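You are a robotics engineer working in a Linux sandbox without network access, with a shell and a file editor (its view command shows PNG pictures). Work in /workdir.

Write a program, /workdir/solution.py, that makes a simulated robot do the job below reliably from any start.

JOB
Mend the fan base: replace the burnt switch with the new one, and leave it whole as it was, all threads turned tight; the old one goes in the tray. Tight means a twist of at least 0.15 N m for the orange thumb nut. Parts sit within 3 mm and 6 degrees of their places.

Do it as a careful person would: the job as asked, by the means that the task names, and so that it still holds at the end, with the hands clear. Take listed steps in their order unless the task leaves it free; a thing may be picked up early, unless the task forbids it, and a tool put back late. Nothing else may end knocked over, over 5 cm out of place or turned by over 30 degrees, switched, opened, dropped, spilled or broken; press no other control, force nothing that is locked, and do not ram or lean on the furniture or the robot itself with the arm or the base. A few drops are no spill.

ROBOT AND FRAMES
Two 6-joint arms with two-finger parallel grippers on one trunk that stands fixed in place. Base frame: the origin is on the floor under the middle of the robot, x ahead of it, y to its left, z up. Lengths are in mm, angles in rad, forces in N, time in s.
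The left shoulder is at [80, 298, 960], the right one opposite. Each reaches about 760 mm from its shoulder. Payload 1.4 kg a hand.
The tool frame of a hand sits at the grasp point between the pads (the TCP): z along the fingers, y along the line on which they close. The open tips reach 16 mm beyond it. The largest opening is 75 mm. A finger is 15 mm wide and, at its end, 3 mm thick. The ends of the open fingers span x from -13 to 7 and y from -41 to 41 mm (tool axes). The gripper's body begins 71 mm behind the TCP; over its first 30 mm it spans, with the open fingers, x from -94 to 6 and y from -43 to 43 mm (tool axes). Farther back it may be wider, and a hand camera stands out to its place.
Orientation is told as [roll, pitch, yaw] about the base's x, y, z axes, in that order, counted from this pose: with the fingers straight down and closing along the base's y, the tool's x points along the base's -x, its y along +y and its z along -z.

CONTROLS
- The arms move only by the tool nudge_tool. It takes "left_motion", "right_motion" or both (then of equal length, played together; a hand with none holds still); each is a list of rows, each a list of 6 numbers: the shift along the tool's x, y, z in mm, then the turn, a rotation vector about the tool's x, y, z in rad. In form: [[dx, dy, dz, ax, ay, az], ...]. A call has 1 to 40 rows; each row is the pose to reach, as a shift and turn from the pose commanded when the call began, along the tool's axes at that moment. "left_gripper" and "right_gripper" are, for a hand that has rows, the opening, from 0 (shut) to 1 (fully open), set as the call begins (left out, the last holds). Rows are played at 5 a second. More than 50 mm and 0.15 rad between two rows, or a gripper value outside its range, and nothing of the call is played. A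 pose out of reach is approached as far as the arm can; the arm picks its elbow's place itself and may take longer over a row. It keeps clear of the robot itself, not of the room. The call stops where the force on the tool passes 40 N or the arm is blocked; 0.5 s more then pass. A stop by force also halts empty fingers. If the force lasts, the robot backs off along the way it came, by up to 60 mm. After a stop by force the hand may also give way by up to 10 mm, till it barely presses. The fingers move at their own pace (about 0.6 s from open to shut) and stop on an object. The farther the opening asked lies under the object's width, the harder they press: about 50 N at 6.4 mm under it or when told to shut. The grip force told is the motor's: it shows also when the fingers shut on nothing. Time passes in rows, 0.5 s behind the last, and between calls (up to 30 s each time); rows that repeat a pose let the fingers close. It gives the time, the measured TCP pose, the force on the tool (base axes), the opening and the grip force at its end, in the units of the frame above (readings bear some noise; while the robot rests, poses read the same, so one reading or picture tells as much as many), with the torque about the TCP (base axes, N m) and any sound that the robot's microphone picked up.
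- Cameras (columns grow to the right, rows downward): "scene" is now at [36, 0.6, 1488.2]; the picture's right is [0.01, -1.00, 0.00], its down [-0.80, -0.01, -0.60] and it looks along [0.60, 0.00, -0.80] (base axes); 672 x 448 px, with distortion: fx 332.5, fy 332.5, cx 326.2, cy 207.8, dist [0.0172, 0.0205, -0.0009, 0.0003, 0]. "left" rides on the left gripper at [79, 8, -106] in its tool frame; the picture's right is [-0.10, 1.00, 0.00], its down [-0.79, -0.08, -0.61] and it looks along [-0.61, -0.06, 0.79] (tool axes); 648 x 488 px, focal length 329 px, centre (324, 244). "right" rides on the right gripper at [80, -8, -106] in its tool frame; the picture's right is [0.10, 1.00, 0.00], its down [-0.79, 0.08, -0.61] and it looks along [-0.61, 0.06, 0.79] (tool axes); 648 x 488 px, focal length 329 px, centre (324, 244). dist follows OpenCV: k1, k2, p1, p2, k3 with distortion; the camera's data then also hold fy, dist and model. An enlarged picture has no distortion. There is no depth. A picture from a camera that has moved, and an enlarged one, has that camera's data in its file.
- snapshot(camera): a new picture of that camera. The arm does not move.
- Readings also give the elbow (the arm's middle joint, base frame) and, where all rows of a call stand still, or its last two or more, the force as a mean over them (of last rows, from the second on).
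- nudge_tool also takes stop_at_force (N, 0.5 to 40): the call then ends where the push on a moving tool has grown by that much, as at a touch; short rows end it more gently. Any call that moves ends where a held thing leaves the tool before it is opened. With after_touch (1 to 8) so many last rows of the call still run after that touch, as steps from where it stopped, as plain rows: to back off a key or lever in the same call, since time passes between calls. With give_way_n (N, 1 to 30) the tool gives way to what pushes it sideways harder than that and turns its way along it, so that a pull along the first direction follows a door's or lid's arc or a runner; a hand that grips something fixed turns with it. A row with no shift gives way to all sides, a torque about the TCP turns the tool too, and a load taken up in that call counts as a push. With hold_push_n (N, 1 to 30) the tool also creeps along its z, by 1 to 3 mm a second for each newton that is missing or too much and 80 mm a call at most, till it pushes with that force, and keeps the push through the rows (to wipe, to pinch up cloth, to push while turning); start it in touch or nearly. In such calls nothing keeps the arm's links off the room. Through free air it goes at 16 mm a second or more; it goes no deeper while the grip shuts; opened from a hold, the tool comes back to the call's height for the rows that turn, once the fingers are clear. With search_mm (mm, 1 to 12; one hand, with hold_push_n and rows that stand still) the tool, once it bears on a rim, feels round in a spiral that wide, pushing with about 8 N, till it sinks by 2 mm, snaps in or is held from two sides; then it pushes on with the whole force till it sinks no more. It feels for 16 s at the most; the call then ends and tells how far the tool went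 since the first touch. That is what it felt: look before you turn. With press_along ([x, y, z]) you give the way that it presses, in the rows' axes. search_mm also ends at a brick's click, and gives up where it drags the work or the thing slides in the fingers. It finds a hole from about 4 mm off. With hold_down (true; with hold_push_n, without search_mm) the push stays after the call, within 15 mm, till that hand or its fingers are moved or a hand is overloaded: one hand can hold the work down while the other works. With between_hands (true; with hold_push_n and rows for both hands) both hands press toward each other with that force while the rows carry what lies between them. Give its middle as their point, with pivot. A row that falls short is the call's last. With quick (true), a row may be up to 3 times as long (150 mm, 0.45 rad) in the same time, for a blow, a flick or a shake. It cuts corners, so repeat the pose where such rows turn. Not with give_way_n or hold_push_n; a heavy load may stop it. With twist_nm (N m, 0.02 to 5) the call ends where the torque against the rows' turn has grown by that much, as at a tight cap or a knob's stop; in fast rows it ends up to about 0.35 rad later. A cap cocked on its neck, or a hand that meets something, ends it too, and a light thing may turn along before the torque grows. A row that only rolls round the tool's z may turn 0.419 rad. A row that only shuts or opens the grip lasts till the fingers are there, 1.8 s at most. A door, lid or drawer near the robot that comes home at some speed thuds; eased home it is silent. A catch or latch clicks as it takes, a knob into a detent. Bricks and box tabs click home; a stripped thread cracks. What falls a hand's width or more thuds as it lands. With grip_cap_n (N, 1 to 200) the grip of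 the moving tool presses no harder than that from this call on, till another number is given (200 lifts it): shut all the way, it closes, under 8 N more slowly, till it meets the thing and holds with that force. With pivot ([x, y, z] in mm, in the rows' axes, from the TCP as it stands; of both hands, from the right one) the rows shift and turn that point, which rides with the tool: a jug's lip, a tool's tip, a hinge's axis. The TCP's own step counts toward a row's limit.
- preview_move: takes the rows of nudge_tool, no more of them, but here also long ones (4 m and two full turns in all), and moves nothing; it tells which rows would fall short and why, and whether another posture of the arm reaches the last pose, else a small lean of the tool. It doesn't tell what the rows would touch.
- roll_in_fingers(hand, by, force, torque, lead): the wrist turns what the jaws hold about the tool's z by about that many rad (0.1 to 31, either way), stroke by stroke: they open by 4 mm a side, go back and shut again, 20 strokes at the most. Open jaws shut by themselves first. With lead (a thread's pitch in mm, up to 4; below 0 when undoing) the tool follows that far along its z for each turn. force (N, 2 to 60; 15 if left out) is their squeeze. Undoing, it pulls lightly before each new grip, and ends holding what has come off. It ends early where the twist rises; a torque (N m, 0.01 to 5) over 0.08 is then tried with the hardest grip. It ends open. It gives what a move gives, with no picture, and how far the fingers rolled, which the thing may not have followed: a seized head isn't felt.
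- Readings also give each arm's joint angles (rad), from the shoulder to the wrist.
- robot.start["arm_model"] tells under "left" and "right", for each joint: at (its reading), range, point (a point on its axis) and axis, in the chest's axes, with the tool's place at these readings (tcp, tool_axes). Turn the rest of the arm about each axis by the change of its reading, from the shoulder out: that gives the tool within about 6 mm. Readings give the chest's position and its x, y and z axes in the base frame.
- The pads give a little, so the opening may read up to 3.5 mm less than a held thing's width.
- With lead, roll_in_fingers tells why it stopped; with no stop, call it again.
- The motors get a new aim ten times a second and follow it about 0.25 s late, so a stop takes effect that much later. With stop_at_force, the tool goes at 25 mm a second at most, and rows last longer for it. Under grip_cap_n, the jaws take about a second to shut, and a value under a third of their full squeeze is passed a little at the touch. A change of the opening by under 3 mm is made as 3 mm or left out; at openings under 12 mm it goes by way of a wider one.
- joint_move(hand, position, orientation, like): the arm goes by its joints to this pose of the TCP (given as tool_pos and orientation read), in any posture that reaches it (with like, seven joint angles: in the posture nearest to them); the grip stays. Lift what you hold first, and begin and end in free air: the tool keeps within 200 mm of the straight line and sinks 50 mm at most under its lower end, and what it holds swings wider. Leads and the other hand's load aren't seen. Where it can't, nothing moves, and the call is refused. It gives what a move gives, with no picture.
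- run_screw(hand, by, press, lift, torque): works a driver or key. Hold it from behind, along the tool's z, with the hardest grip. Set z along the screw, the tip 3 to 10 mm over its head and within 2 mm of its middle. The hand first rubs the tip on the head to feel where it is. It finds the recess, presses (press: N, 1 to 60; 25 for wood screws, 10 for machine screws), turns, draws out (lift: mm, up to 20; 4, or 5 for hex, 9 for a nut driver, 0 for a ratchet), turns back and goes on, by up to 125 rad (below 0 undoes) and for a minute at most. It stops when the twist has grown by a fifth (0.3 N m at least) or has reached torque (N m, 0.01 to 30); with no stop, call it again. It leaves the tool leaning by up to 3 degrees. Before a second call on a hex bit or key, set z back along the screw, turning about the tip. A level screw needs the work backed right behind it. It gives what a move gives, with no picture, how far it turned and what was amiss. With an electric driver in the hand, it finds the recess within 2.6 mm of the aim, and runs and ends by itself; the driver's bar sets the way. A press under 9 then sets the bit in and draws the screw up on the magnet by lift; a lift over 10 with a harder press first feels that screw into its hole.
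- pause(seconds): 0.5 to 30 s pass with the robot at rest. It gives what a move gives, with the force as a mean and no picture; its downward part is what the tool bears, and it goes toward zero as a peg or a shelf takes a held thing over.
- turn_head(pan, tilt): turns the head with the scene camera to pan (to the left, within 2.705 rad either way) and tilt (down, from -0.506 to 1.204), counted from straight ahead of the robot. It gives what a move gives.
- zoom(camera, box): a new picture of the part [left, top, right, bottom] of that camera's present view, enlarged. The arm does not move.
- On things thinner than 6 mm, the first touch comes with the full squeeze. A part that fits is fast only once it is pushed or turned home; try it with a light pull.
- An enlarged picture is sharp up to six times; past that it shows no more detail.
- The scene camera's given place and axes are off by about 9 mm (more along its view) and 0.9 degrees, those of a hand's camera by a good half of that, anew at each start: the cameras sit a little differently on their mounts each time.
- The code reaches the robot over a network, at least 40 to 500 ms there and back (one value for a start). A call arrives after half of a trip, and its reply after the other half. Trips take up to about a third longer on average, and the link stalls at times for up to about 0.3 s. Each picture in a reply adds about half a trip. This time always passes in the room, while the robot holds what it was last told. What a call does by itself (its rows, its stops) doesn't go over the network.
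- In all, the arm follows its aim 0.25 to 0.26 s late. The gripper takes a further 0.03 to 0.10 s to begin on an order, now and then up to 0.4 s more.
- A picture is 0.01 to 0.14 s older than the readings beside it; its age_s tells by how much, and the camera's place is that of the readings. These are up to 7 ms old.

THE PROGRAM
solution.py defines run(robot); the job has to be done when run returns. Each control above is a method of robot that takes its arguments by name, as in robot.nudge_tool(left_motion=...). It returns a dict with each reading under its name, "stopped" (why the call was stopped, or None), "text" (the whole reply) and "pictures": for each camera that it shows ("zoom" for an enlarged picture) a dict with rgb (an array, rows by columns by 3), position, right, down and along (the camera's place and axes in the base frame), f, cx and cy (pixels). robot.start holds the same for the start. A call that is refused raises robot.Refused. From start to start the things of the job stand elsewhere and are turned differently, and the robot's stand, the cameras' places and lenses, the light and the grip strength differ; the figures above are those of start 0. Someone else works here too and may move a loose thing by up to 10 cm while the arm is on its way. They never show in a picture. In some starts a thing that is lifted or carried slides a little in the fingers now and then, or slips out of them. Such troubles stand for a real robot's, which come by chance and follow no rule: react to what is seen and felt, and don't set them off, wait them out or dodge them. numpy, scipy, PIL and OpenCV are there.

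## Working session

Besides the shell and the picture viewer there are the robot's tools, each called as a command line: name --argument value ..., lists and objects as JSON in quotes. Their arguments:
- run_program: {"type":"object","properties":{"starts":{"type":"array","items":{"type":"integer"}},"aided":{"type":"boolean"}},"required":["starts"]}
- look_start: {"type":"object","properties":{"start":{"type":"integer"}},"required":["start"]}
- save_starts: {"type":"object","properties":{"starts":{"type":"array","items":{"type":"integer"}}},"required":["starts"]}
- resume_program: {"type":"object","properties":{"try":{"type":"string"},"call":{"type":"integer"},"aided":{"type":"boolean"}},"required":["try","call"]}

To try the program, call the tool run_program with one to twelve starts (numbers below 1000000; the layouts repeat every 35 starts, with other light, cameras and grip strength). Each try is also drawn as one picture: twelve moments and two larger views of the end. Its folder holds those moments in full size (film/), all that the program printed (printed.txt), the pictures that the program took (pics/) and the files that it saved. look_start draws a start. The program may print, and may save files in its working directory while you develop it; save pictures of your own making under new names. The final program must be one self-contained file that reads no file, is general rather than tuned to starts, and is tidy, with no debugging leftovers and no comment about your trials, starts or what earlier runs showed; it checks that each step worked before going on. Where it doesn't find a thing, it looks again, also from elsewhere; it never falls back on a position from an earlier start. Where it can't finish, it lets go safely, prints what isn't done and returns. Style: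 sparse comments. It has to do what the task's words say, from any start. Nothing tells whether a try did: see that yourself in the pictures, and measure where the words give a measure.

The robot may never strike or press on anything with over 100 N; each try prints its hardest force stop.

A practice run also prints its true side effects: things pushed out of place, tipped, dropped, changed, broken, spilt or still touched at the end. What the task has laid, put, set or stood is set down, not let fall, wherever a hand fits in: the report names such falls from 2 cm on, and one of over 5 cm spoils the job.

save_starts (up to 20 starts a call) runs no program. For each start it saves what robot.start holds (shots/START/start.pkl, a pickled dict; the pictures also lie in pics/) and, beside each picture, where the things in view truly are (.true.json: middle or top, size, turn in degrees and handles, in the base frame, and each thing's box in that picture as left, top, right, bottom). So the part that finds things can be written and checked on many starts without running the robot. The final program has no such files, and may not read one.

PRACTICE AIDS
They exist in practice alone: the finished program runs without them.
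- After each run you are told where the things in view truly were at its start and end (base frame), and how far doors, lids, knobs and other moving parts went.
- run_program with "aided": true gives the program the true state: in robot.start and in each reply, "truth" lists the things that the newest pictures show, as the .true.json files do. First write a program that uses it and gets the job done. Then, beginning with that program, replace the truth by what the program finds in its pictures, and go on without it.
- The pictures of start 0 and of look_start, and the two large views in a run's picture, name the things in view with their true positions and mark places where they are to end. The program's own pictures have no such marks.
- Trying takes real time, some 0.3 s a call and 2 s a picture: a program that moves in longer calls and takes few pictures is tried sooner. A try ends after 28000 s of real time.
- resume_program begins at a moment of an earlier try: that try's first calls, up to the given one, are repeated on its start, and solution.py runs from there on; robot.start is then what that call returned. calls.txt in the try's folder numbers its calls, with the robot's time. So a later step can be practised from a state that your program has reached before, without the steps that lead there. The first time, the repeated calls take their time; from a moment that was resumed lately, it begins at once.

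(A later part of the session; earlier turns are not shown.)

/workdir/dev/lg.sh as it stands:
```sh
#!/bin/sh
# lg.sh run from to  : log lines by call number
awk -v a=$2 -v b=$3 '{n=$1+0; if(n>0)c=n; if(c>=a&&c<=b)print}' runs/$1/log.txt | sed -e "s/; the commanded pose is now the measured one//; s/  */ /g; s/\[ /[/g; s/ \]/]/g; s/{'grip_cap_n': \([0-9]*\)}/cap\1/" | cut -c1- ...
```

```bash
cd /workdir; cat src/a_geom.py src/c_vis.py; cat dev/devlog.py dev/main.py dev/off.py; cat dev/ed.py
```

```text
"""Replaces the burnt switch of the fan base. Lengths in mm, angles in rad, poses as 4 x 4 matrices."""
import contextlib
import copy
import itertools
import re

import cv2
import numpy as np
from scipy import ndimage
from scipy.spatial import ConvexHull
from scipy.spatial.transform import Rotation

UP = np.array([0., 0., 1.])
DEG = np.pi / 180


class Trouble(Exception):
    """A step did not work."""


# ---------------------------------------------------------------- geometry

def rot(v):
    return cv2.Rodrigues(np.array(v, float))[0]


def rotvec(R):
    return Rotation.from_matrix(R).as_rotvec()


def rz(a):
    c, s = np.cos(a), np.sin(a)
    return np.array([[c, -s, 0], [s, c, 0], [0, 0, 1.]])


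def ry(a):
    c, s = np.cos(a), np.sin(a)
    return np.array([[c, 0, s], [0, 1., 0], [-s, 0, c]])


def rx(a):
    c, s = np.cos(a), np.sin(a)
    return np.array([[1., 0, 0], [0, c, -s], [0, s, c]])


def pose(R=None, p=(0, 0, 0)):
    T = np.eye(4)
    if R is not None:
        T[:3, :3] = R
    T[:3, 3] = p
    return T


def shift(x=0., y=0., z=0.):
    return pose(None, (x, y, z))


def twist(x):
    return pose(rot(x[3:]), x[:3])


def twists(X):
    T = np.tile(np.eye(4), (len(X), 1, 1))
    T[:, :3, :3], T[:, :3, 3] = Rotation.from_rotvec(X[:, 3:]).as_matrix(), X[:, :3]
    return T


def untwist(T):
    return np.r_[T[:3, 3], rotvec(T[:3, :3])]


def inv(T):
    return pose(T[:3, :3].T, -T[:3, :3].T @ T[:3, 3])


def adjoint(T):
    R, p = T[:3, :3], T[:3, 3]
    return np.block([[R, np.cross(p, R.T).T], [np.zeros((3, 3)), R]])


def spread_about(frame, sigmas):
    """The covariance of a twist whose parts are independent in the given frame."""
    A = adjoint(frame) * sigmas
    return A @ A.T


def apply(T, P):
    return np.asarray(P, float) @ T[:3, :3].T + T[:3, 3]


def unit(v):
    return np.asarray(v, float) / np.linalg.norm(v)


def heading(T):
    return np.arctan2(T[1, 0] - T[0, 1], T[0, 0] + T[1, 1])


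def levelled(T):
    return pose(rz(heading(T)), T[:3, 3])


def turned(T, a):
    """The pose turned about the vertical through its own origin."""
    return pose(rz(a) @ T[:3, :3], T[:3, 3])


def raised(T, h):
    return shift(z=h) @ T


def swing(a, b):
    """The least turn that takes direction a to direction b."""
    axis = np.cross(a, b)
    angle = np.arctan2(np.linalg.norm(axis), a @ b)
    return rot(unit(axis if np.linalg.norm(axis) > 1e-9 else np.cross(a, np.roll(a, 1))) * angle)


def gap(A, B):
    """How far apart two poses are, as a length and an angle."""
    return np.linalg.norm(A[:3, 3] - B[:3, 3]), np.linalg.norm(rotvec(A[:3, :3].T @ B[:3, :3]))


def blend(A, B, t):
    return pose(A[:3, :3] @ rot(rotvec(A[:3, :3].T @ B[:3, :3]) * t), A[:3, 3] + (B[:3, 3] - A[:3, 3]) * t)


def between(A, B, step=20., turn=0.1):
    d, a = gap(A, B)
    n = int(max(1, np.ceil(d / step), np.ceil(a / turn)))
    return [blend(A, B, i / n) for i in range(1, n + 1)]


def span(half, step):
    n = int(np.ceil(half / step - 1e-6))
    return np.arange(-n, n + 1) * step


def grid_moves(xs=(0,), ys=(0,), zs=(0,), turns=(0,)):
    g = np.array(np.meshgrid(xs, ys, zs, turns, indexing='ij'), float).reshape(4, -1)
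    M = np.tile(np.eye(4), (g.shape[1], 1, 1))
    M[:, :3, 3] = g[:3].T
    M[:, 0, 0] = M[:, 1, 1] = np.cos(g[3])
    M[:, 1, 0], M[:, 0, 1] = np.sin(g[3]), -np.sin(g[3])
    return M


def outline(hx, hy, z, cut=0., at=(0, 0)):
    """The corners of a level rectangle, anticlockwise, cut off if so asked."""
    pts = [(hx, hy - cut), (hx - cut, hy), (cut - hx, hy), (-hx, hy - cut)] if cut else [(hx, hy), (-hx, hy)]
    pts = np.r_[pts, np.negative(pts)] + at
    return np.c_[pts, np.full(len(pts), float(z))]


class Solid:
    """A convex body."""

    def __init__(self, corners, planes=None):
        self.corners = np.asarray(corners, float)
        self.planes = np.unique(ConvexHull(self.corners).equations.round(6), axis=0) if planes is None else planes
        self.middle = self.corners.mean(0)
        self.radius = np.linalg.norm(self.corners - self.middle, axis=1).max()

    def at(self, T):
        return Solid(apply(T, self.corners), self.planes @ inv(T))

    def distance(self, P):
        return (P @ self.planes[:, :3].T + self.planes[:, 3]).max(-1)

    def entry(self, eye, rays, slack=0.):
        """After how many of its lengths each ray meets the body; infinite if it misses."""
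        a = self.planes[:, :3] @ eye + self.planes[:, 3] - slack
        b = rays @ self.planes[:, :3].T
        t = -a / np.where(np.abs(b) < 1e-9, 1e-9, b)
        enter = np.where(b < 0, t, 0).max(-1)
        return np.where(enter < np.where(b >= 0, t, np.inf).min(-1), enter, np.inf)

    def hides(self, eye, P, slack=0.):
        return self.entry(eye, P - eye, slack) < 1

    def skin(self, step):
        """Points all over the surface."""
        pts = [self.corners]
        for a, b, c in self.corners[ConvexHull(self.corners).simplices]:
            n = int(np.ceil(max(np.linalg.norm(b - a), np.linalg.norm(c - a), np.linalg.norm(c - b)) / step))
            i, j = np.triu_indices(n + 1)
            pts.append(a + np.outer(i / n, b - a) + np.outer(1 - j / n, c - a))
        pts = np.concatenate(pts)
        return pts[np.unique(np.round(pts / (0.7 * step)), axis=0, return_index=True)[1]]


def block(hx, hy, z0, z1, at=(0, 0), cut=0.):
    return Solid(np.r_[outline(hx, hy, z0, cut, at), outline(hx, hy, z1, cut, at)])


def post(r, z0, z1, at=(0, 0)):
    return block(r, r, z0, z1, at, 0.586 * r)


def prism(r, z0, z1, at=(0, 0), bevel=0., n=16):
    a = np.arange(n) * 2 * np.pi / n
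    rings = [(r, z0), (r, z1 - bevel), (r - bevel, z1)] if bevel else [(r, z0), (r, z1)]
    return Solid(np.concatenate([np.c_[at[0] + s * np.cos(a), at[1] + s * np.sin(a), np.full(n, z)] for s, z in rings]))


def rod(a, b, r):
    return post(r, -r / 2, np.linalg.norm(b - a) + r / 2).at(pose(swing(UP, unit(b - a)), a))


def walls(outer, inner, depth):
    sides = [np.array([outer[i - 1], outer[i], inner[i - 1], inner[i]]) for i in range(len(outer))]
    return [Solid(np.r_[top, top - depth * UP]) for top in sides]


def placed(solids, T):
    return [s.at(T) for s in solids]


def behind(solids, eye, P):
    """Which points the solids hide."""
    return np.any([s.hides(eye, P) for s in solids], 0)


def clearance(P, solids, enough=30.):
    """The least distance from the points to the solids, up to enough."""
    best = enough
    middle = (P.min(0) + P.max(0)) / 2
    radius = np.linalg.norm(P.max(0) - middle)
    for s in solids:
        if s.distance(middle) < radius + best:
            best = min(best, s.distance(P).min())
    return best


# ---------------------------------------------------------------- pictures

LAYERS = {'grey': lambda r, g, b: (r + g + b) / 3, 'dark': lambda r, g, b: -np.maximum(np.maximum(r, g), b),
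          'pale': lambda r, g, b: np.minimum(r, b), 'orange': lambda r, g, b: r - b, 'blue': lambda r, g, b: b - r,
          'red': lambda r, g, b: r - g}


def ratio(a, b):
    return (a - b) / (a + b + 8)


TINTS = {'blue': lambda r, g, b, view: (ratio(b, r) + view.warmth - 0.18) / 0.07,
         'red': lambda r, g, b, view: (ratio(r, g) - ratio(g, b) - 0.16) / 0.08,
         'orange': lambda r, g, b, view: np.maximum(np.minimum(ratio(g, b) - 0.28, ratio(r, g) - 0.06),
                                                    np.minimum(ratio(r, b) - 0.14, -0.001)) / 0.05,
         'dark': lambda r, g, b, view: (0.5 - np.maximum(r, b) / view.white) / 0.15}


class View:
    """A picture. told is the camera's place as the robot gives it, cam the best estimate of it."""

    def __init__(self, pic, earlier=None):
        self.rgb = np.ascontiguousarray(pic['rgb'])
        self.f, self.c = float(pic['f']), np.array([pic['cx'], pic['cy']], float) - 0.5
        if pic.get('dist') is not None:
            lens = np.array([[self.f, 0, self.c[0]], [0, pic.get('fy', self.f), self.c[1]], [0, 0, 1]])
            flat = lens.copy()
            flat[1, 1] = self.f
            maps = cv2.initUndistortRectifyMap(lens, np.array(pic['dist'], float), None, flat, self.rgb.shape[1::-1], cv2.CV_32FC1)
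            self.rgb = cv2.remap(self.rgb, *maps, cv2.INTER_LINEAR, borderMode=cv2.BORDER_REPLICATE)
        self.h, self.w = self.rgb.shape[:2]
        self.channels = cv2.GaussianBlur(self.rgb.astype(np.float32), (0, 0), 0.7).transpose(2, 0, 1)
        self.white = max(np.percentile(self.channels.max(0), 85), 0.8 * earlier.white if earlier else 1)
        r, g, b = self.channels
        self.warmth = earlier.warmth if earlier else np.clip(np.median(ratio(r, b)[g >= np.median(g)]), 0.02, 0.07)
        axes = np.c_[pic['right'], pic['down'], pic['along']]
        self.told = pose(Rotation.from_matrix(axes).as_matrix(), pic['position'])
        self.cam = self.told
        self.hand = []
        self.cache = {}

    def project(self, Pc):
        Pc = np.asarray(Pc, float)
        return Pc[..., :2] / np.maximum(Pc[..., 2:], 1.) * self.f + self.c

    def pixel(self, P):
        return self.project(apply(inv(self.cam), P))

    def rays(self, uv):
        uv = (np.asarray(uv, float) - self.c) / self.f
        return np.concatenate([uv, np.ones(uv.shape[:-1] + (1,))], -1)

    def on_plane(self, uv, z):
        d = self.rays(uv) @ self.cam[:3, :3].T
        return self.cam[:3, 3] + d * ((z - self.cam[2, 3]) / np.minimum(d[..., 2:], -1e-3))

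    def inside(self, uv, margin=2):
        return (uv > margin).all(-1) & (uv < np.array([self.w, self.h]) - 1 - margin).all(-1)

    def shows(self, Pc, blockers=()):
        """Which points, given in the camera's frame, are in plain sight and not just beside a nearer thing's outline."""
        seen = self.inside(self.project(Pc)) & (Pc[:, 2] > 10)
        nearer = Pc * (1 - 25 / np.linalg.norm(Pc, axis=1, keepdims=True))
        for s in self.hand:
            seen &= ~s.hides(np.zeros(3), Pc, 0.5)
        for s in blockers:
            seen &= ~s.hides(np.zeros(3), Pc, -0.3) & ~s.hides(np.zeros(3), nearer, 2)
        return seen

    def box(self, P, margin):
        """The part of the picture to enlarge so that it shows these points, with a margin in mm."""
        Pc = apply(inv(self.cam), P)
        uv, size = self.project(Pc), np.array([self.w, self.h])
        share = (np.ptp(uv, axis=0) + 2 * margin * self.f / max(Pc[:, 2].min(), 50)) / size
        half = size * np.clip(share.max(), 1 / 6, 1) / 2
        middle = np.clip((uv.min(0) + uv.max(0)) / 2, half, size - half)
        return [int(round(x)) for x in np.r_[middle - half, middle + half]]

    def layer(self, name):
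        if name not in self.cache:
            self.cache[name] = LAYERS[name](*self.channels)
        return self.cache[name]

    def tint(self, name):
        """From -1 to 1, how surely each pixel has this colour."""
        if (name,) not in self.cache:
            self.cache[name, ] = np.clip(TINTS[name](*self.channels, self), -1, 1).astype(np.float32)
        return self.cache[name, ]

    def mask(self, solids, grow=0):
        """The pixels that solids in the room cover."""
        mask = np.zeros((self.h, self.w), np.uint8)
        for s in placed(solids, inv(self.cam)):
            if s.corners[:, 2].min() > 1:
                cv2.fillConvexPoly(mask, cv2.convexHull(self.project(s.corners).round().astype(np.int32)), 1)
            else:
                coarse = np.moveaxis(np.mgrid[0:self.h:4, 0:self.w:4][::-1], 0, 2) + 1.5
                mask |= cv2.resize(np.isfinite(s.entry(np.zeros(3), self.rays(coarse))).astype(np.uint8), (self.w, self.h))
        return cv2.dilate(mask, np.ones((2 * grow + 1,) * 2, np.uint8)) > 0

    def slopes(self, name, blur):
        if (name, blur) not in self.cache:
            im = cv2.GaussianBlur(self.layer(name), (0, 0), blur)
            g = np.dstack([cv2.Sobel(im, cv2.CV_32F, 1, 0), cv2.Sobel(im, cv2.CV_32F, 0, 1)]) * (blur / 8)
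            self.cache[name, blur] = g / (np.linalg.norm(g, axis=2, keepdims=True) + 4)
        return self.cache[name, blur]

    def sample(self, name, uv):
        uv = np.asarray(uv, np.float32)
        flat = uv.reshape(-1, uv.shape[-2], 2)
        return cv2.remap(self.layer(name), flat[..., 0], flat[..., 1], cv2.INTER_LINEAR,
                         borderMode=cv2.BORDER_REPLICATE).reshape(uv.shape[:-1])


class Edges:
    """Points along a thing's edges: place, direction, the side on which the layer is higher, and that layer."""

    def __init__(self):
        self.P, self.D, self.B, self.layer = np.zeros((0, 3)), np.zeros((0, 3)), np.zeros((0, 3)), np.zeros(0, 'U6')

    def add(self, P, D, B, layer):
        self.P = np.r_[self.P, P]
        self.D = np.r_[self.D, np.broadcast_to(D, P.shape)]
        self.B = np.r_[self.B, np.broadcast_to(B, P.shape)]
        self.layer = np.r_[self.layer, np.broadcast_to(layer, len(P))]
        return self

    def line(self, a, b, high=(0, 0, 0), layer='grey', n=8):
        a, b = np.array(a, float), np.array(b, float)
        t = (np.arange(n)[:, None] + 0.75) / (n + 0.5)
        return self.add(a + (b - a) * t, unit(b - a), np.array(high, float), layer)

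    def loop(self, corners, inward, layer='grey', step=4.):
        """A level outline; inward is 1 if the inside is higher, -1 if lower, 0 if it may be either."""
        for a, b in zip(corners, np.roll(corners, -1, 0)):
            self.line(a, b, inward * np.cross(UP, unit(b - a)), layer, max(2, int(np.linalg.norm(b - a) / step + 0.3)))
        return self

    def ring(self, middle, r, inward, layer='grey', n=24):
        a = np.arange(n) * 2 * np.pi / n
        out = np.c_[np.cos(a), np.sin(a), 0 * a]
        return self.add(middle + r * out, np.cross(UP, out), -inward * out, layer)

    def join(self, other, T=np.eye(4)):
        return self.add(apply(T, other.P), other.D @ T[:3, :3].T, other.B @ T[:3, :3].T, other.layer)

    def only(self, keep):
        return Edges().add(self.P[keep], self.D[keep], self.B[keep], self.layer[keep])

    def thinned(self, most):
        return self.only(np.arange(len(self.P)) % (1 + len(self.P) // most) == 0)

    def seen(self, view, T, blockers=()):
        """The part in plain sight, with the thing at T and the blockers in the camera's frame."""
        return self.only(view.shows(apply(T, self.P), blockers))


def edge_normals(view, e, T):
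    Pc = apply(T, e.P)
    t = view.project(Pc + e.D @ T[:3, :3].T * 0.1) - view.project(Pc)
    return np.c_[-t[:, 1], t[:, 0]] / np.maximum(np.linalg.norm(t, axis=1, keepdims=True), 1e-9)


def edge_motion(view, e, T, n):
    """How far each point moves across its edge in the picture for each part of a twist."""
    Pc = apply(T, e.P)
    G = np.c_[n, -(n * Pc[:, :2]).sum(1) / Pc[:, 2]] * (view.f / Pc[:, 2:]) @ T[:3, :3]
    return np.c_[G, np.cross(e.P, G)]


def match_edges(view, e, T, reach):
    """For each point: the best step in the picture within reach, the edge's normal and a weight."""
    Pc, n = apply(T, e.P), edge_normals(view, e, T)
    uv, t = view.project(Pc), n[:, ::-1] * [1, -1]
    sign = np.sign(((view.project(Pc + e.B @ T[:3, :3].T * 0.1) - uv) * n).sum(1))[:, None]
    s = span(np.ceil(reach) + 1, 0.5)
    grid = uv[:, None, None] + span(1.5, 1.5)[:, None, None] * t[:, None, None] + s[:, None] * n[:, None, None]
    profile = np.zeros((len(uv), len(s)))
    for name in set(e.layer):
        profile[e.layer == name] = view.sample(name, grid[e.layer == name]).mean(1)
    g, s = profile[:, 2:] - profile[:, :-2], s[1:-1]
    g = np.where(sign == 0, np.abs(g), g * sign) * view.inside(uv)[:, None]
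    peak = np.zeros_like(g)
    peak[:, 1:-1] = g[:, 1:-1] * ((g[:, 1:-1] >= g[:, :-2]) & (g[:, 1:-1] > g[:, 2:]) & (g[:, 1:-1] > 2))
    i, j = np.arange(len(g)), np.argmax(np.sqrt(np.abs(peak)) * np.exp(-0.5 * (s / reach) ** 2), 1)
    top, j = peak[i, j], np.clip(j, 1, len(s) - 2)
    a, b, c = g[i, j - 1], g[i, j], g[i, j + 1]
    off = s[j] + np.clip(0.25 * (a - c) / np.minimum(a - 2 * b + c, -1e-6), -0.5, 0.5)
    return uv + n * off[:, None], n, top / (top + 8.)


class Fit:
    """Moves a model (T takes it to the camera's frame) onto the picture's edges.

    spread is the covariance of the twist from the pose that was expected."""

    def __init__(self, view, e, T, reaches, spread, expected=None):
        expected = T if expected is None else expected
        stiff = np.linalg.inv(np.diag(np.square(spread)) if np.ndim(spread) == 1 else spread)
        self.T, self.share, self.count, self.info = T, 0., 0, np.zeros((6, 6))
        if len(e.P) < 6:
            return
        for reach in reaches:
            q, n, w = match_edges(view, e, T, reach)
            scale = max(0.5, reach / 3)
            for _ in range(3):
                r = ((view.project(apply(T, e.P)) - q) * n).sum(1)
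                J = edge_motion(view, e, T, n)
                weight = w / (1 + (r / scale) ** 2) ** 2 / (4 * scale ** 2)
                self.info = J.T @ (J * weight[:, None])
                T = T @ twist(np.linalg.solve(self.info + stiff, -J.T @ (weight * r) - stiff @ untwist(inv(expected) @ T)))
        self.good = (np.abs(r) < max(0.8, reaches[-1] / 3)) & (w > 0)
        self.T, self.share, self.count = T, self.good.mean(), int(self.good.sum())


def score_poses(view, e, Ts, blur=1.5):
    """How well the model's edges agree with the picture at each of many poses, from 0 to 1."""
    if len(e.P) == 0:
        return np.zeros(len(Ts))
    scores = []
    P, D, B = (x.astype(np.float32) for x in (e.P, e.D, e.B))
    for chunk in np.array_split(np.asarray(Ts, np.float32), 1 + len(Ts) * max(len(P), 16) // 300000):
        Rt = chunk[:, :3, :3].transpose(0, 2, 1)
        Pc, Dc, Bc = P @ Rt + chunk[:, None, :3, 3], D @ Rt, B @ Rt
        xy = Pc[..., :2] / np.maximum(Pc[..., 2:], 1)
        t = Dc[..., :2] - xy * Dc[..., 2:]
        n = t[..., ::-1] * np.float32([-1, 1]) / (np.linalg.norm(t, axis=2, keepdims=True) + 1e-9)
        sign = np.sign((n * (Bc[..., :2] - xy * Bc[..., 2:])).sum(2))
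        uv = (xy * view.f + view.c).astype(np.float32)
        total = 0
        for name in set(e.layer):
            k = e.layer == name
            s = (cv2.remap(view.slopes(name, blur), uv[:, k, 0], uv[:, k, 1], cv2.INTER_LINEAR) * n[:, k]).sum(2)
            total = total + (np.where(sign[:, k] == 0, s, np.maximum(s * sign[:, k], 0)) ** 2).sum(1)
        scores.append(total / len(P))
    return np.concatenate(scores)


def best_pose(view, e, Ts, blur=1.5):
    return Ts[score_poses(view, e.thinned(120), Ts, blur).argmax()]


def finger_edges(width):
    e = Edges()
    for side in (1, -1):
        flip, out = np.array([1, side, 1]), np.array([0, side, 0])
        for a, b, sign, n in [((5.9, 3.45, 11.9), (5.85, 6.88, -7.1), 1, 10), ((6.23, 8.51, -14.1), (6.21, 19.86, -41.1), 1, 14),
                              ((6.57, 0.03, 16), (-4.64, -0.06, 16), -1, 5), ((-4.64, -0.06, 16), (-17.05, 0, 2.9), -1, 8),
                              ((-17.05, 0, 2.9), (-31.94, 0.94, -14.1), -1, 12)]:
            e.line(a * flip + out * width / 2, b * flip + out * width / 2, sign * out, n=n)
        e.line((6.57, side * (width / 2 + 0.3), 14.9), (6.57, side * (width / 2 + 2.2), 14.9), UP, n=3)
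    return e


def find_mount(view, hand, width):
    """Where a hand's camera truly sits in the tool frame, from the outline of the fingers."""
    e, told = finger_edges(width), inv(TOLD_MOUNT[hand])
    T = best_pose(view, e, grid_moves(span(14, 1), span(14, 1), span(24, 3)) @ told)
    fit = Fit(view, e, T, [4, 3, 2, 2], (8, 8, 8, .007, .007, .007), told)
    return inv(fit.T), fit.share
def wrap(a): return (a + np.pi) % (2 * np.pi) - np.pi
def tilt(T): return np.arccos(np.clip(T[2, 2], -1, 1))
HALF_TURN = pose(rz(np.pi))


import pickle, time, os, traceback
np.set_printoptions(precision=2,suppress=True,linewidth=220)
LOGF=open('log.txt','w')
ROOM=[None]
def log(*a):
    print(*a,file=LOGF,flush=True)
def FF():
    return np.eye(4) if ROOM[0] is None or ROOM[0].base.pose is None else ROOM[0].base.pose
def rel(T):
    return (inv(FF())@T)[:3,3]
def show(T):
    return f"{rel(T).round(1)} tilt {np.degrees(tilt(T)):.1f} yaw {np.degrees(heading(inv(FF())@T)):.1f}"
def tw(T):
    x=untwist(T); return f"{x[:3].round(1)} {np.degrees(x[3:]).round(1)}"
def overlay(tag,view,shape,T):
    if not DRAW: return
    im=np.ascontiguousarray(view.rgb[...,::-1]).copy()
    e=shape.edges(inv(T)[:3,3]).seen(view,T)
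    for u in view.project(apply(T,e.P)):
        if np.abs(u).max()<1e4: cv2.circle(im,tuple(int(x) for x in np.round(u*16)),14,(255,0,255),-1,cv2.LINE_AA,4)
    os.makedirs('ov',exist_ok=True); cv2.imwrite(f'ov/{CALLS[0]:04d}_{tag}.jpg',im)
DRAW=True
CALLS=[0]; TROUBLES=[]
def trace(kind,*a):
    c=f'{CALLS[0]:4d}'
    if kind=='send':
        arm,n,grip,opt=a; r=arm.reply
        extra={k:v for k,v in r.items() if not k.startswith(('left_','right_','chest','head p','truth','text','pictures')) and k!='t' and v is not None and 'joints allow' not in k}
        opt={k:v for k,v in opt.items() if 'gripper' not in k}
        log(f"{c} {r['t']:.0f} {arm.hand[0]} n{n}",'' if grip is None else f'g{grip:.0f}',rel(arm.pose).round(1),'lag',(arm.reading[:3,3]-arm.cmd[:3,3]).round(1),np.degrees(rotvec(arm.reading[:3,:3]@arm.cmd[:3,:3].T)).round(1),'F',arm.force.round(1),'M',arm.torque,'w',arm.width,opt or '',extra or '')
    elif kind=='sight':
        arm,view,fit,exp,shape=a
        tool=arm.true_of(view.reading); new=tool@arm.mount@exp@inv(fit.T)@inv(arm.mount)
        name=next((t.name for t in [ROOM[0].base,ROOM[0].tray]+ROOM[0].parts if t.shape is shape),'?')
        log(c,'  sight',name,round(fit.share,2),fit.count,'change',(new[:3,3]-tool[:3,3]).round(1),np.degrees(rotvec(new[:3,:3]@tool[:3,:3].T)).round(2))
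        if fit.count: overlay('sight',view,shape,fit.T)
    elif kind=='measure':
        part,view,fit=a
        log(c,'  measure',part.name,round(fit.share,2),fit.count,'change',tw(part.arm.mount@fit.T@inv(part.in_hand)),true_of(part,view.cam@fit.T)); overlay('measure',view,part.shape,fit.T)
    elif kind=='above':
        part,view,fit=a
        log(c,'  above',part.name,round(fit.share,2),fit.count,show(view.cam@fit.T),'was',show(part.arm.pose@part.in_hand),true_of(part,view.cam@fit.T)); overlay('above',view,part.shape,fit.T)
    elif kind=='hole': log(c,'    hole',round(a[1],2),round(float(a[2]),2))
    elif kind=='matches': log(c,'    likeness',round(a[2],2))
    elif kind=='mount': log(c,'mount',a[0].hand,a[1][:3,3],round(a[2],2))
    elif kind=='search':
        log(c,'search',a[0].name,round(a[1],2),'' if a[2] is None else show(a[2]))
        if a[2] is not None: overlay('search',a[3],a[0].shape,inv(a[3].cam)@a[2])
    elif kind=='recognise':
        part,view,score,T,like,share=a
        log(c,'recognise',part.name,round(like,2),round(share,2),'' if T is None else show(T)+true_of(part,T))
        if T is not None: overlay('rec',view,part.shape,inv(view.cam)@T)
    elif kind=='plan':
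        plan,cost,arm,G,w,op=a; T=plan.part.pose@G
        log(c,'PLAN',plan.part.name,'from',show(plan.part.pose),arm.hand,'width',w,op,'roll',round(np.degrees(T[2,1])),'lean',round(np.degrees(np.arcsin(-T[2,0]))),'cost',round(cost,2),'stops' if plan.stops is not None else '')
    elif kind=='trouble': log(c,'TROUBLE',a[0]); TROUBLES.append(CALLS[0])
    elif kind=='checkpoint': checkpoint(*a)
    else: log(c,kind.upper(),*[show(x) if isinstance(x,np.ndarray) and x.shape==(4,4) else x for x in a])
TRUTH=[None]; TF=[None]
TNAME={'near':'orange thumb nut','far':'orange thumb nut','cover':'cover','battery':'carrier','burnt':'burnt','new':'new switch'}
def truth_frame(robot):
    for t in robot.start.get('truth') or []:
        if t['name']=='black base cover': TF[0]=pose(rz((t['yaw']+90)*DEG),t['centre'][:2]+[740])
def true_of(part,T):
    if TRUTH[0] is None or TF[0] is None: return ''
    mine=apply(inv(FF())@T,part.shape.middle)
    c=[(apply(inv(TF[0]),t['centre']),t) for t in TRUTH[0] if TNAME[part.name.split()[0]] in t['name'] and 'centre' in t]
    if not c: return ''
    p,t=min(c,key=lambda x:np.linalg.norm(x[0]-mine))
    return f" TRUE {p.round(1)} t{t.get('tilt')} err {(mine-p).round(1)}"
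class Counted:
    def __init__(s,robot): s._r=robot
    def __getattr__(s,k):
        v=getattr(s._r,k)
        if k in('start','Refused'): return v
        def f(*a,**kw):
            r=v(*a,**kw); CALLS[0]+=1
            if 'truth' in r and k in('snapshot','zoom'): TRUTH[0]=r['truth']
            return r
        return f
PK=('pose','home','in_hand','as_gripped','width','seated','lost','turns','doubt')
def all_parts(R): return R.parts
def dump(R):
    return dict(calls=CALLS[0],head=R.head,table=R.table,bare=np.packbits(R.bare),top=np.packbits(R.top),field=np.packbits(R.field),tf=TF[0],things=[t.pose for t in (R.base,R.tray,R.leaflet)],
        clutter=[t.solids[0].corners for t in R.clutter],frame={k:v for k,v in R.frame.__dict__.items() if k in('f','c','h','w','told','cam','white','warmth')},
        parts=[dict({k:getattr(p,k,None) for k in PK},arm=p.arm and p.arm.hand,reserved=[s.corners for s in p.reserved]) for p in all_parts(R)],
        arms=[{k:v for k,v in A.__dict__.items() if k not in('robot','reply','frame')} for A in R.arms],
        frames=[{k:v for k,v in A.frame.__dict__.items() if k in('f','c','h','w','told','cam','white','warmth')} for A in R.arms])
def bare_view(d):
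    v=View.__new__(View); v.white=150; v.warmth=.03; v.__dict__.update(d); return v
def restore(R,d):
    TF[0]=d.get('tf'); CALLS[0]=d['calls']; R.head,R.table=d['head'],d['table']; n=R.bare.size
    R.bare,R.top,R.field=(np.unpackbits(d.get(k,d['top']))[:n].reshape(R.bare.shape)>0 for k in('bare','top','field'))
    for t,T in zip((R.base,R.tray,R.leaflet),d['things']): t.pose=T
    for c in d['clutter']: R.add_clutter(Solid(c))
    if len(d['parts'])==8: d['parts']=d['parts'][:3]+d['parts'][5:]
    R.frame=bare_view(d['frame'])
    for A,s,f in zip(R.arms,d['arms'],d['frames']): A.__dict__.update(s); A.frame=bare_view(f)
    for p,s in zip(all_parts(R),d['parts']):
        p.__dict__.update({k:v for k,v in s.items() if v is not None or k not in('turns','doubt')}); p.arm=next((A for A in R.arms if A.hand==s['arm']),None); p.reserved=[Solid(c) for c in s['reserved']]
def resync_all(R):
    for A in R.arms: A.take(R.robot.start); A.resync()
def checkpoint(step):
    log('CHECKPOINT',step,'call',CALLS[0]); pickle.dump(dict(dump(ROOM[0]),step=step),open(f'state{step}.pkl','wb'))
def run(robot):
    robot=Counted(robot); t0=time.process_time()
    R=ROOM[0]=Room(robot); J=Repair(R); first=0; truth_frame(robot)
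    if RESUME:
        d=pickle.load(open(RESUME,'rb')); restore(R,d); resync_all(R); first=d['step']
    try:
        for k,(name,*step) in enumerate(J.steps()):
            if k<first: continue
            if k>=LAST: break
            log('=====',k,name)
            J.insist(*step,tries=TRIES)
            checkpoint(k+1)
        J.insist(J.withdraw,J.set_aside,tries=3)
        print('done',CALLS[0],'troubles',TROUBLES)
    except Exception as e:
        log(traceback.format_exc()); print('failed',k,CALLS[0],repr(e),TROUBLES)
    log('cpu',time.process_time()-t0)
exec(open('/workdir/dev/mock.py').read().split("if __name"+"__")[0])
def room_from(run,n):
    k=int(run.split('start')[1])%35
    R=ROOM[0]=Room(FakeRobot(pickle.load(open(f'shots/{k}/start.pkl','rb'))))
    restore(R,pickle.load(open(f'runs/{run}/state{n}.pkl','rb')))
    return R
def pic_of(run,c):
    calls=[int(l.split()[0]) for l in open(f'runs/{run}/calls.txt') if l.split()[-1] in('snapshot','zoom')]
    pics=sorted((f for f in glob.glob(f'runs/{run}/pics/*.png') if not os.path.basename(f).startswith('000')),key=lambda f:int(os.path.basename(f).split('_')[0]))
    calls=calls[-len(pics):]
    return pics[calls.index(c)]
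def sub(path, a, b, n=1):
    path='/workdir/src/'+path+'.py' if '/' not in path else path
    s=open(path).read()
    assert s.count(a)>=1, (path,a)
    assert n!=1 or s.count(a)==1, (path,a,s.count(a))
    open(path,'w').write(s.replace(a,b))
```

```bash
cd /workdir; sh dev/lg.sh 045_start140 585 660 220 | head -120; ls runs/045_start140 runs/045_start140/ov | head -60
```

```text
 585 sight battery 0.64 179 change [-1. 1. 0.3] [-0.02 -0.09 0.05]
 585 likeness 0.43
 585 LOCATED battery [0.8 -0.9 62.7] tilt 0.1 yaw -0.0
 585 SEAT battery True 0.0
CHECKPOINT 8 call 585
===== 8 put the cover back
 585 PLAN cover from [-89.4 303.4 4.] tilt 0.0 yaw 0.3 left width 37 59 roll 0 lean 0 cost 0.22 
 586 995 l n25 g59 [-91.9 301.9 88.4] lag [-2.4 -2.5 1.4] [0.1 0.3 0.6] F [-2.8 -1.3 0.4] M [0. 0.02 0.05] w 58.6 
 587 sight fan base 0.0 0 change [0. -0. -0.] [0. 0. 0.]
 588 sight cover 0.81 158 change [0.8 -1.5 1.9] [-0.48 -0.5 0.02]
 588 likeness 0.29
 588 LOCATED cover [-89.2 304.1 4.] tilt 0.0 yaw 0.3
 589 997 l n2 [-90.3 302.9 77.2] lag [-1.1 -2.2 3.2] [-0.2 -0. 0.6] F [0.7 -0.3 -0.3] M [0.01 0.04 0.03] w 58.6 
 590 998 l n1 [-90.7 304.3 73.7] lag [-2.3 -2.3 2.7] [-0.3 0.1 0.6] F [-2.3 -0.9 0.6] M [0. 0.02 0.] w 58.6 
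 591 999 l n1 [-89.4 305.1 68.6] lag [-2. -2.1 2.5] [-0.3 0.3 0.6] F [-1.5 -0.7 1.] M [-0.04 0.01 0.03] w 58.6 
 592 1000 l n1 [-88.5 305. 65.9] lag [-1.2 -2.2 3.2] [-0.2 0. 0.6] F [-0.2 0.3 0.5] M [-0.02 0.02 -0.03] w 58.6 
 593 sight fan base 0.0 0 change [0. 0. 0.] [-0. 0. 0.]
 594 sight cover 0.7 124 change [0.3 -1. 0.] [-0.29 -0.09 -0.21]
 594 likeness 0.34
 594 LOCATED cover [-89.3 304.4 4.] tilt 0.0 yaw 0.4
 595 1002 l n2 [-87.9 304.4 65.2] lag [-0.6 -3.1 2.5] [-0.3 0. 0.3] F [-2.8 -1.1 -0.5] M [-0.02 0.02 0.02] w 58.6 
 596 1002 l n1 [-89.7 305.5 58.9] lag [-1.3 -2.6 3.4] [-0.3 0.2 0.4] F [0.4 -0.9 1.1] M [0.01 0.01 0.01] w 58.6 
 597 1003 l n1 [-88.5 306.1 50.8] lag [-0.4 -2. 3.3] [-0.3 0.2 0.4] F [0.2 -0.7 0.6] M [-0.03 0. 0.04] w 58.6 
 598 1004 l n1 [-89.3 304.7 44.5] lag [-0.6 -2.9 4.3] [-0.3 0.2 0.3] F [-0.1 0.1 1.] M [-0.03 -0.02 0.] w 58.6 
 599 1005 l n1 [-88.9 306. 36.2] lag [-0.2 -2.1 3.9] [-0.3 0.2 0.4] F [0.4 0.3 1.1] M [-0.04 0. 0.03] w 58.6 
 600 1006 l n1 [-89.7 305.3 28.6] lag [-0.7 -2.3 3.6] [-0.3 0.2 0.3] F [-0.1 -0.5 1.] M [-0.03 0. 0.06] w 58.6 
 601 1008 l n2 g0 [-90.1 305.6 28.3] lag [-1.2 -2. 3.3] [-0.2 0. 0.4] F [1.1 0.2 3.1] M [-0.04 0.61 -0.04] w 36.8 cap40 
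 602 1008 l n1 [-90.2 305.9 28.9] lag [-1.2 -1.7 -1.1] [-0.2 0. 0.4] F [4. 1.2 0.2] M [0.07 0.12 -0.03] w 36.8 
 603 1009 l n1 [-89.4 306.2 30.8] lag [-0.4 -1.4 -2.3] [-0.1 -0. 0.4] F [-0.9 0.3 -2.4] M [0.03 -0.04 0.03] w 36.8 
 604 1010 l n1 [-89.5 307. 32.4] lag [-0.5 -0.6 -3.7] [0.1 0.1 0.3] F [0.5 -0.2 -3.3] M [-0.03 -0.01 0.03] w 36.8 
 605 1011 l n1 [-89.5 306.4 36.] lag [-0.5 -1.2 -3.1] [0.1 0.1 0.3] F [-0.7 0. -3.2] M [0. -0.01 0.02] w 36.8 
 606 1013 l n7 [-89.6 306.6 79.8] lag [-0.6 -1.1 -3.2] [0.1 0.1 0.3] F [0.3 -0.6 -3.] M [0.03 -0.02 -0.01] w 36.8 
 607 likeness 0.16
 607 measure cover 0.77 109 change [0.2 -0.2 -0.2] [-0.1 -0.3 0.2] TRUE [-89. 304. 73.] t0 err [0.4 0.8 1.3]
 607 likeness 0.16
 607 PLACE cover [0. 0. 80.] tilt 0.0 yaw 0.0 True
 608 1020 l n26 [-4.1 -0.5 160.5] lag [-3.9 -2. -1.6] [0.1 0.5 -0.6] F [2.3 -0.5 -1.] M [0. 0.02 -0.03] w 36.8 
 609 sight fan base 0.0 0 change [0. -0. 0.] [-0. 0. -0.]
 610 likeness 0.15
 610 measure cover 0.78 111 change [0. -0.1 0.] [-0.1 0. 0.] TRUE [-4. -1. 153.] t1 err [1.2 -1. 1.4]
 610 likeness 0.15
 611 REGISTER 0.9405204460966543 253 [0.3 0.2 0.6]
 611 above cover 0.72 170 [-3.3 0.2 133.8] tilt 0.4 yaw -0.7 was [-3. -1.9 135.9] tilt 0.6 yaw -0.6 TRUE [-4. -1. 153.] t1 err [0.8 1.1 -0.7]
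 612 1022 l n2 [-4.2 0.3 155.8] lag [-4. -1.3 -0.5] [0.1 0.3 -0.6] F [1.6 0.4 -0.8] M [-0.02 0.04 -0.01] w 36.8 
 613 1023 l n1 [-1.8 1.1 153.1] lag [-4.4 -1.3 -0.2] [0.1 0.2 -0.5] F [-5. 0.8 -0.9] M [0. 0.04 -0.02] w 36.8 
 614 1024 l n1 [1.2 1.2 150.6] lag [-2.4 -1.5 0.1] [0. -0.1 -0.5] F [-5.2 0.9 -1.6] M [0. -0.03 -0.01] w 36.8 
 615 1025 l n1 [-0.9 1.2 145.4] lag [-3.5 -1.7 -1.9] [0.2 0.9 -0.4] F [3.5 -0.6 -0.4] M [0.01 0.02 0.] w 36.8 
 616 1026 l n1 [1. 1.6 145.7] lag [-2. -1.5 -1.6] [0.2 0.5 -0.4] F [-1.8 0.6 -1.1] M [-0.01 0.05 -0.01] w 36.8 
 617 1026 l n1 [-0.8 1.8 144.4] lag [-3. -1.2 -2.9] [0.2 0.9 -0.4] F [4.4 -0.8 -1.4] M [-0.05 0. -0.02] w 36.8 
 618 1027 l n2 [0.9 1.2 153.] lag [-1.7 -1.6 -3.3] [0.1 0.3 -0.4] F [-0.7 -0.7 -2.8] M [0.01 -0.04 -0.04] w 36.8 
 619 1028 l n1 [-2.6 2.5 149.8] lag [-4.4 -0.5 -3.4] [0.2 1.1 -0.3] F [6. -1. -0.8] M [0.02 0.04 -0.01] w 36.8 
 620 1029 l n1 [-1.7 1.9 150.] lag [-5.2 -0.3 -2.8] [0.3 1.3 -0.5] F [-0.6 -0.2 -2.5] M [-0.03 0.02 -0.04] w 36.8 
 621 1030 l n1 [0.4 1.6 150.1] lag [-4. -0.3 0.1] [0.2 0.7 -0.5] F [-3.5 1.1 -1.4] M [0. 0.04 -0.02] w 36.8 
 622 1031 l n1 [1. 1.3 148.4] lag [-3. -0.6 0.3] [0.2 0.6 -0.5] F [2. -0.3 -0.9] M [0.04 0.03 0.02] w 36.8 
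 623 1032 l n1 [-0.7 1.3 144.5] lag [-3.9 -0.7 -2.8] [0.3 0.9 -0.5] F [3.6 -1.2 -0.9] M [0.02 0.04 0.01] w 36.8 
 624 sight fan base 0.0 0 change [0. -0. 0.] [-0. -0. 0.]
 625 likeness 0.18
 625 measure cover 0.74 105 change [-0. -0.1 0.] [-0.2 0.1 -0.2] TRUE [1. -1. 139.] t1 err [0. 0.7 0.1]
 625 likeness 0.18
 626 REGISTER 0.9806201550387597 253 [-0.1 -0. -0.1]
 626 above cover 0.67 158 [1.2 -0.3 120.] tilt 0.2 yaw -0.4 was [1. -0.3 120.6] tilt 0.2 yaw -0.1 TRUE [1. -1. 139.] t1 err [0.2 0.7 -0.5]
 627 1034 l n2 [1.9 1.4 152.2] lag [-1.7 -0.7 -4.1] [0.2 0.3 -0.5] F [0.1 -0.1 -2.] M [-0.01 -0.01 -0.04] w 36.8 
 628 1035 l n1 [-0.8 1.5 150.4] lag [-2.9 -0.6 -2.9] [0.3 0.8 -0.6] F [5.9 -1. -1.8] M [-0.01 0. -0.05] w 36.8 
 629 1036 l n1 [-1.5 2. 149.2] lag [-4.1 -0.1 -3.1] [0.3 0.9 -0.5] F [4.6 -1.4 -0.6] M [-0.02 0.05 -0.04] w 36.8 
 630 1037 l n1 [-0.7 1.4 148.9] lag [-4.2 -0.4 -1.2] [0.3 0.7 -0.6] F [2.7 -1.2 -0.8] M [-0.01 0.03 0.] w 36.8 
 631 1038 l n1 [-0.4 1.1 148.6] lag [-4.2 -0.7 -0.4] [0.2 0.7 -0.6] F [0.1 -0.2 -1.2] M [-0.04 0.05 -0.03] w 36.8 
 632 1039 l n1 [0.4 1.6 148.2] lag [-3.6 -0.5 0.1] [0.2 0.5 -0.5] F [1. -0.2 -1.1] M [0.01 0. 0.01] w 36.8 
 633 sight fan base 0.0 0 change [0. -0. 0.] [-0. 0. 0.]
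 634 likeness 0.16
 634 measure cover 0.75 106 change [-0.1 -0.1 -0.] [-0.3 0.1 -0.3] TRUE [1. -1. 144.] t1 err [0.8 0.7 -1.3]
 634 likeness 0.16
 635 REGISTER 0.9518518518518518 257 [-0. 0. 0.]
 635 above cover 0.69 163 [2.2 -0.3 124.4] tilt 0.5 yaw -0.3 was [1.9 -0.3 124.2] tilt 0.1 yaw 0.0 TRUE [1. -1. 144.] t1 err [1.1 0.7 -1.1]
 636 1041 l n2 [1.5 0.9 153.] lag [-2.1 -1.2 -3.5] [0.1 0.1 -0.5] F [-0.7 0.3 -1.9] M [-0.02 -0.01 -0.03] w 36.8 
 637 1042 l n1 [-1.5 1.5 149.9] lag [-3.9 -0.9 -3.6] [0.3 0.8 -0.5] F [4.7 -1.2 -1.] M [0.03 0.03 -0.02] w 36.8 
 638 1043 l n1 [-1.5 1.5 150.] lag [-4.8 -0.9 -2.9] [0.3 0.8 -0.5] F [5.2 -0.9 -1.6] M [-0.02 0.04 -0.02] w 36.8 
 639 1044 l n1 [0.2 1.2 149.4] lag [-4. -1.1 -0.7] [0.2 0.5 -0.5] F [2. 0.7 -0.6] M [0. 0.02 -0.01] w 36.8 
 640 1045 l n1 [0.2 1.6 148.2] lag [-3.8 -0.9 -0.5] [0.2 0.5 -0.4] F [2.1 -1. -0.5] M [-0.02 0.02 -0.02] w 36.8 
 641 sight fan base 0.0 0 change [0. 0. 0.] [0. 0. -0.]
 642 likeness 0.18
 642 measure cover 0.75 106 change [-0. -0.2 -0.] [-0.4 0.1 -0.3] TRUE [1. -1. 144.] t1 err [0.5 0.8 -1.4]
 642 likeness 0.18
 643 REGISTER 0.9438202247191011 252 [-0. -0. -0.]
 643 above cover 0.71 167 [1.5 -0.1 124.] tilt 0.4 yaw -0.3 was [1.5 -0.2 124.1] tilt 0.1 yaw 0.0 TRUE [1. -1. 144.] t1 err [0.3 0.9 -1.5]
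 644 1047 l n1 [-0.2 1.6 145.9] lag [-4.2 -1. -0.8] [0.3 0.5 -0.4] F [1.9 0.6 -0.6] M [0. 0.03 -0.02] w 36.8 
 645 1048 l n1 [0.4 2. 144.1] lag [-3.6 -0.5 -0.6] [0.2 0.5 -0.4] F [1.9 -0.8 0.1] M [0.01 0.01 0.01] w 36.8 
 646 1048 l n1 [-0.6 1. 141.5] lag [-4.3 -1.3 -1.2] [0.3 0.7 -0.5] F [2.7 -0.9 -1.5] M [-0.04 0.02 -0.02] w 36.8 
 647 1049 l n1 [0.3 1.6 140.6] lag [-3.7 -1. -0.1] [0.2 0.5 -0.5] F [1.8 -0.5 0.2] M [0. 0.04 -0.03] w 36.8 
 648 1050 l n1 [-0.2 1.6 137.6] lag [-4. -0.9 -1.1] [0.3 0.5 -0.4] F [1.9 -0.5 -1.7] M [-0.02 0.02 0.01] w 36.8 
 649 1051 l n1 [-0.7 1.7 134.8] lag [-4.5 -0.8 -1.9] [0.3 0.7 -0.4] F [3.8 -0.5 -1.1] M [-0.01 0.03 -0.06] w 36.8 
 650 1052 l n1 [-0.1 1.1 134.5] lag [-4.1 -1.3 -0.2] [0.3 0.5 -0.5] F [1.7 -0.3 -1.5] M [-0.03 0.05 -0.03] w 36.8 
 651 1053 l n1 [0.1 1.4 132.] lag [-3.9 -0.9 -0.7] [0.3 0.5 -0.4] F [0.2 0.5 -2.3] M [0. 0.01 -0.02] w 36.8 
 652 1054 l n1 [-0.8 1.6 129.3] lag [-4.7 -0.7 -1.4] [0.3 0.7 -0.4] F [2.6 -0.6 -0.7] M [-0.03 0.01 -0.04] w 36.8 
 653 1055 l n1 [0.2 1.7 128.4] lag [-4. -0.6 -0.3] [0.2 0.5 -0.5] F [2.6 -0.9 -1.6] M [-0.02 0.06 0.] w 36.8 
 654 1056 l n1 [-0.2 1.9 126.3] lag [-4.3 -0.2 -0.4] [0.3 0.5 -0.4] F [1.8 -1.2 -1.2] M [0.03 0.04 -0.03] w 36.8 
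 655 1056 l n1 [-0.2 1.1 124.8] lag [-4.3 -0.8 0.1] [0.2 0.4 -0.6] F [2.7 -0.5 -2.2] M [-0.01 0.01 -0.04] w 36.8 
 656 1057 l n1 [0.8 1.4 124.1] lag [-3.3 -0.7 1.4] [0.2 0.4 -0.5] F [-0.9 0. -0.3] M [-0.03 0.02 -0.02] w 36.8 
 657 1058 l n1 [-1. 1.3 120.5] lag [-4.7 -0.8 -0.2] [0.3 0.5 -0.4] F [2. -1. -0.6] M [0.04 -0.02 -0.02] w 36.8 
 658 1059 l n1 [0.2 1.4 119.8] lag [-3.9 -0.8 1.1] [0.2 0.4 -0.4] F [-3. 0.7 -1.8] M [-0.02 0.04 0.] w 36.8 
 659 1060 l n1 [1.2 1.5 119.5] lag [-2.7 -0.7 2.8] [0.2 0.1 -0.5] F [0.4 0. -1.4] M [0. 0.05 -0.01] w 36.8 
 660 1061 l n1 [1.2 1.5 117.2] lag [-2.7 -0.7 2.5] [0.2 0.3 -0.5] F [-0.4 0.3 0.2] M [-0.01 0.03 -0.03] w 36.8 
runs/045_start140:
calls.txt
film
film.png
log.txt
ov
pics
printed.txt
solution.py
state1.pkl
state10.pkl
state2.pkl
state3.pkl
state4.pkl
state5.pkl
state6.pkl
state7.pkl
state8.pkl
state9.pkl

runs/045_start140/ov:
0007_search.jpg
0010_rec.jpg
0013_sight.jpg
0016_rec.jpg
0019_sight.jpg
0021_sight.jpg
0023_sight.jpg
0077_measure.jpg
0079_sight.jpg
0080_measure.jpg
0092_sight.jpg
0093_sight.jpg
0095_sight.jpg
0097_sight.jpg
0238_measure.jpg
0240_sight.jpg
0241_measure.jpg
0253_sight.jpg
0254_sight.jpg
0256_sight.jpg
0261_sight.jpg
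0273_measure.jpg
0276_measure.jpg
0292_sight.jpg
0294_sight.jpg
0299_sight.jpg
0318_measure.jpg
0320_sight.jpg
0321_measure.jpg
0335_sight.jpg
0336_sight.jpg
0338_sight.jpg
0344_sight.jpg
0356_measure.jpg
0359_measure.jpg
0360_sight.jpg
0375_sight.jpg
0380_sight.jpg
0386_sight.jpg
```

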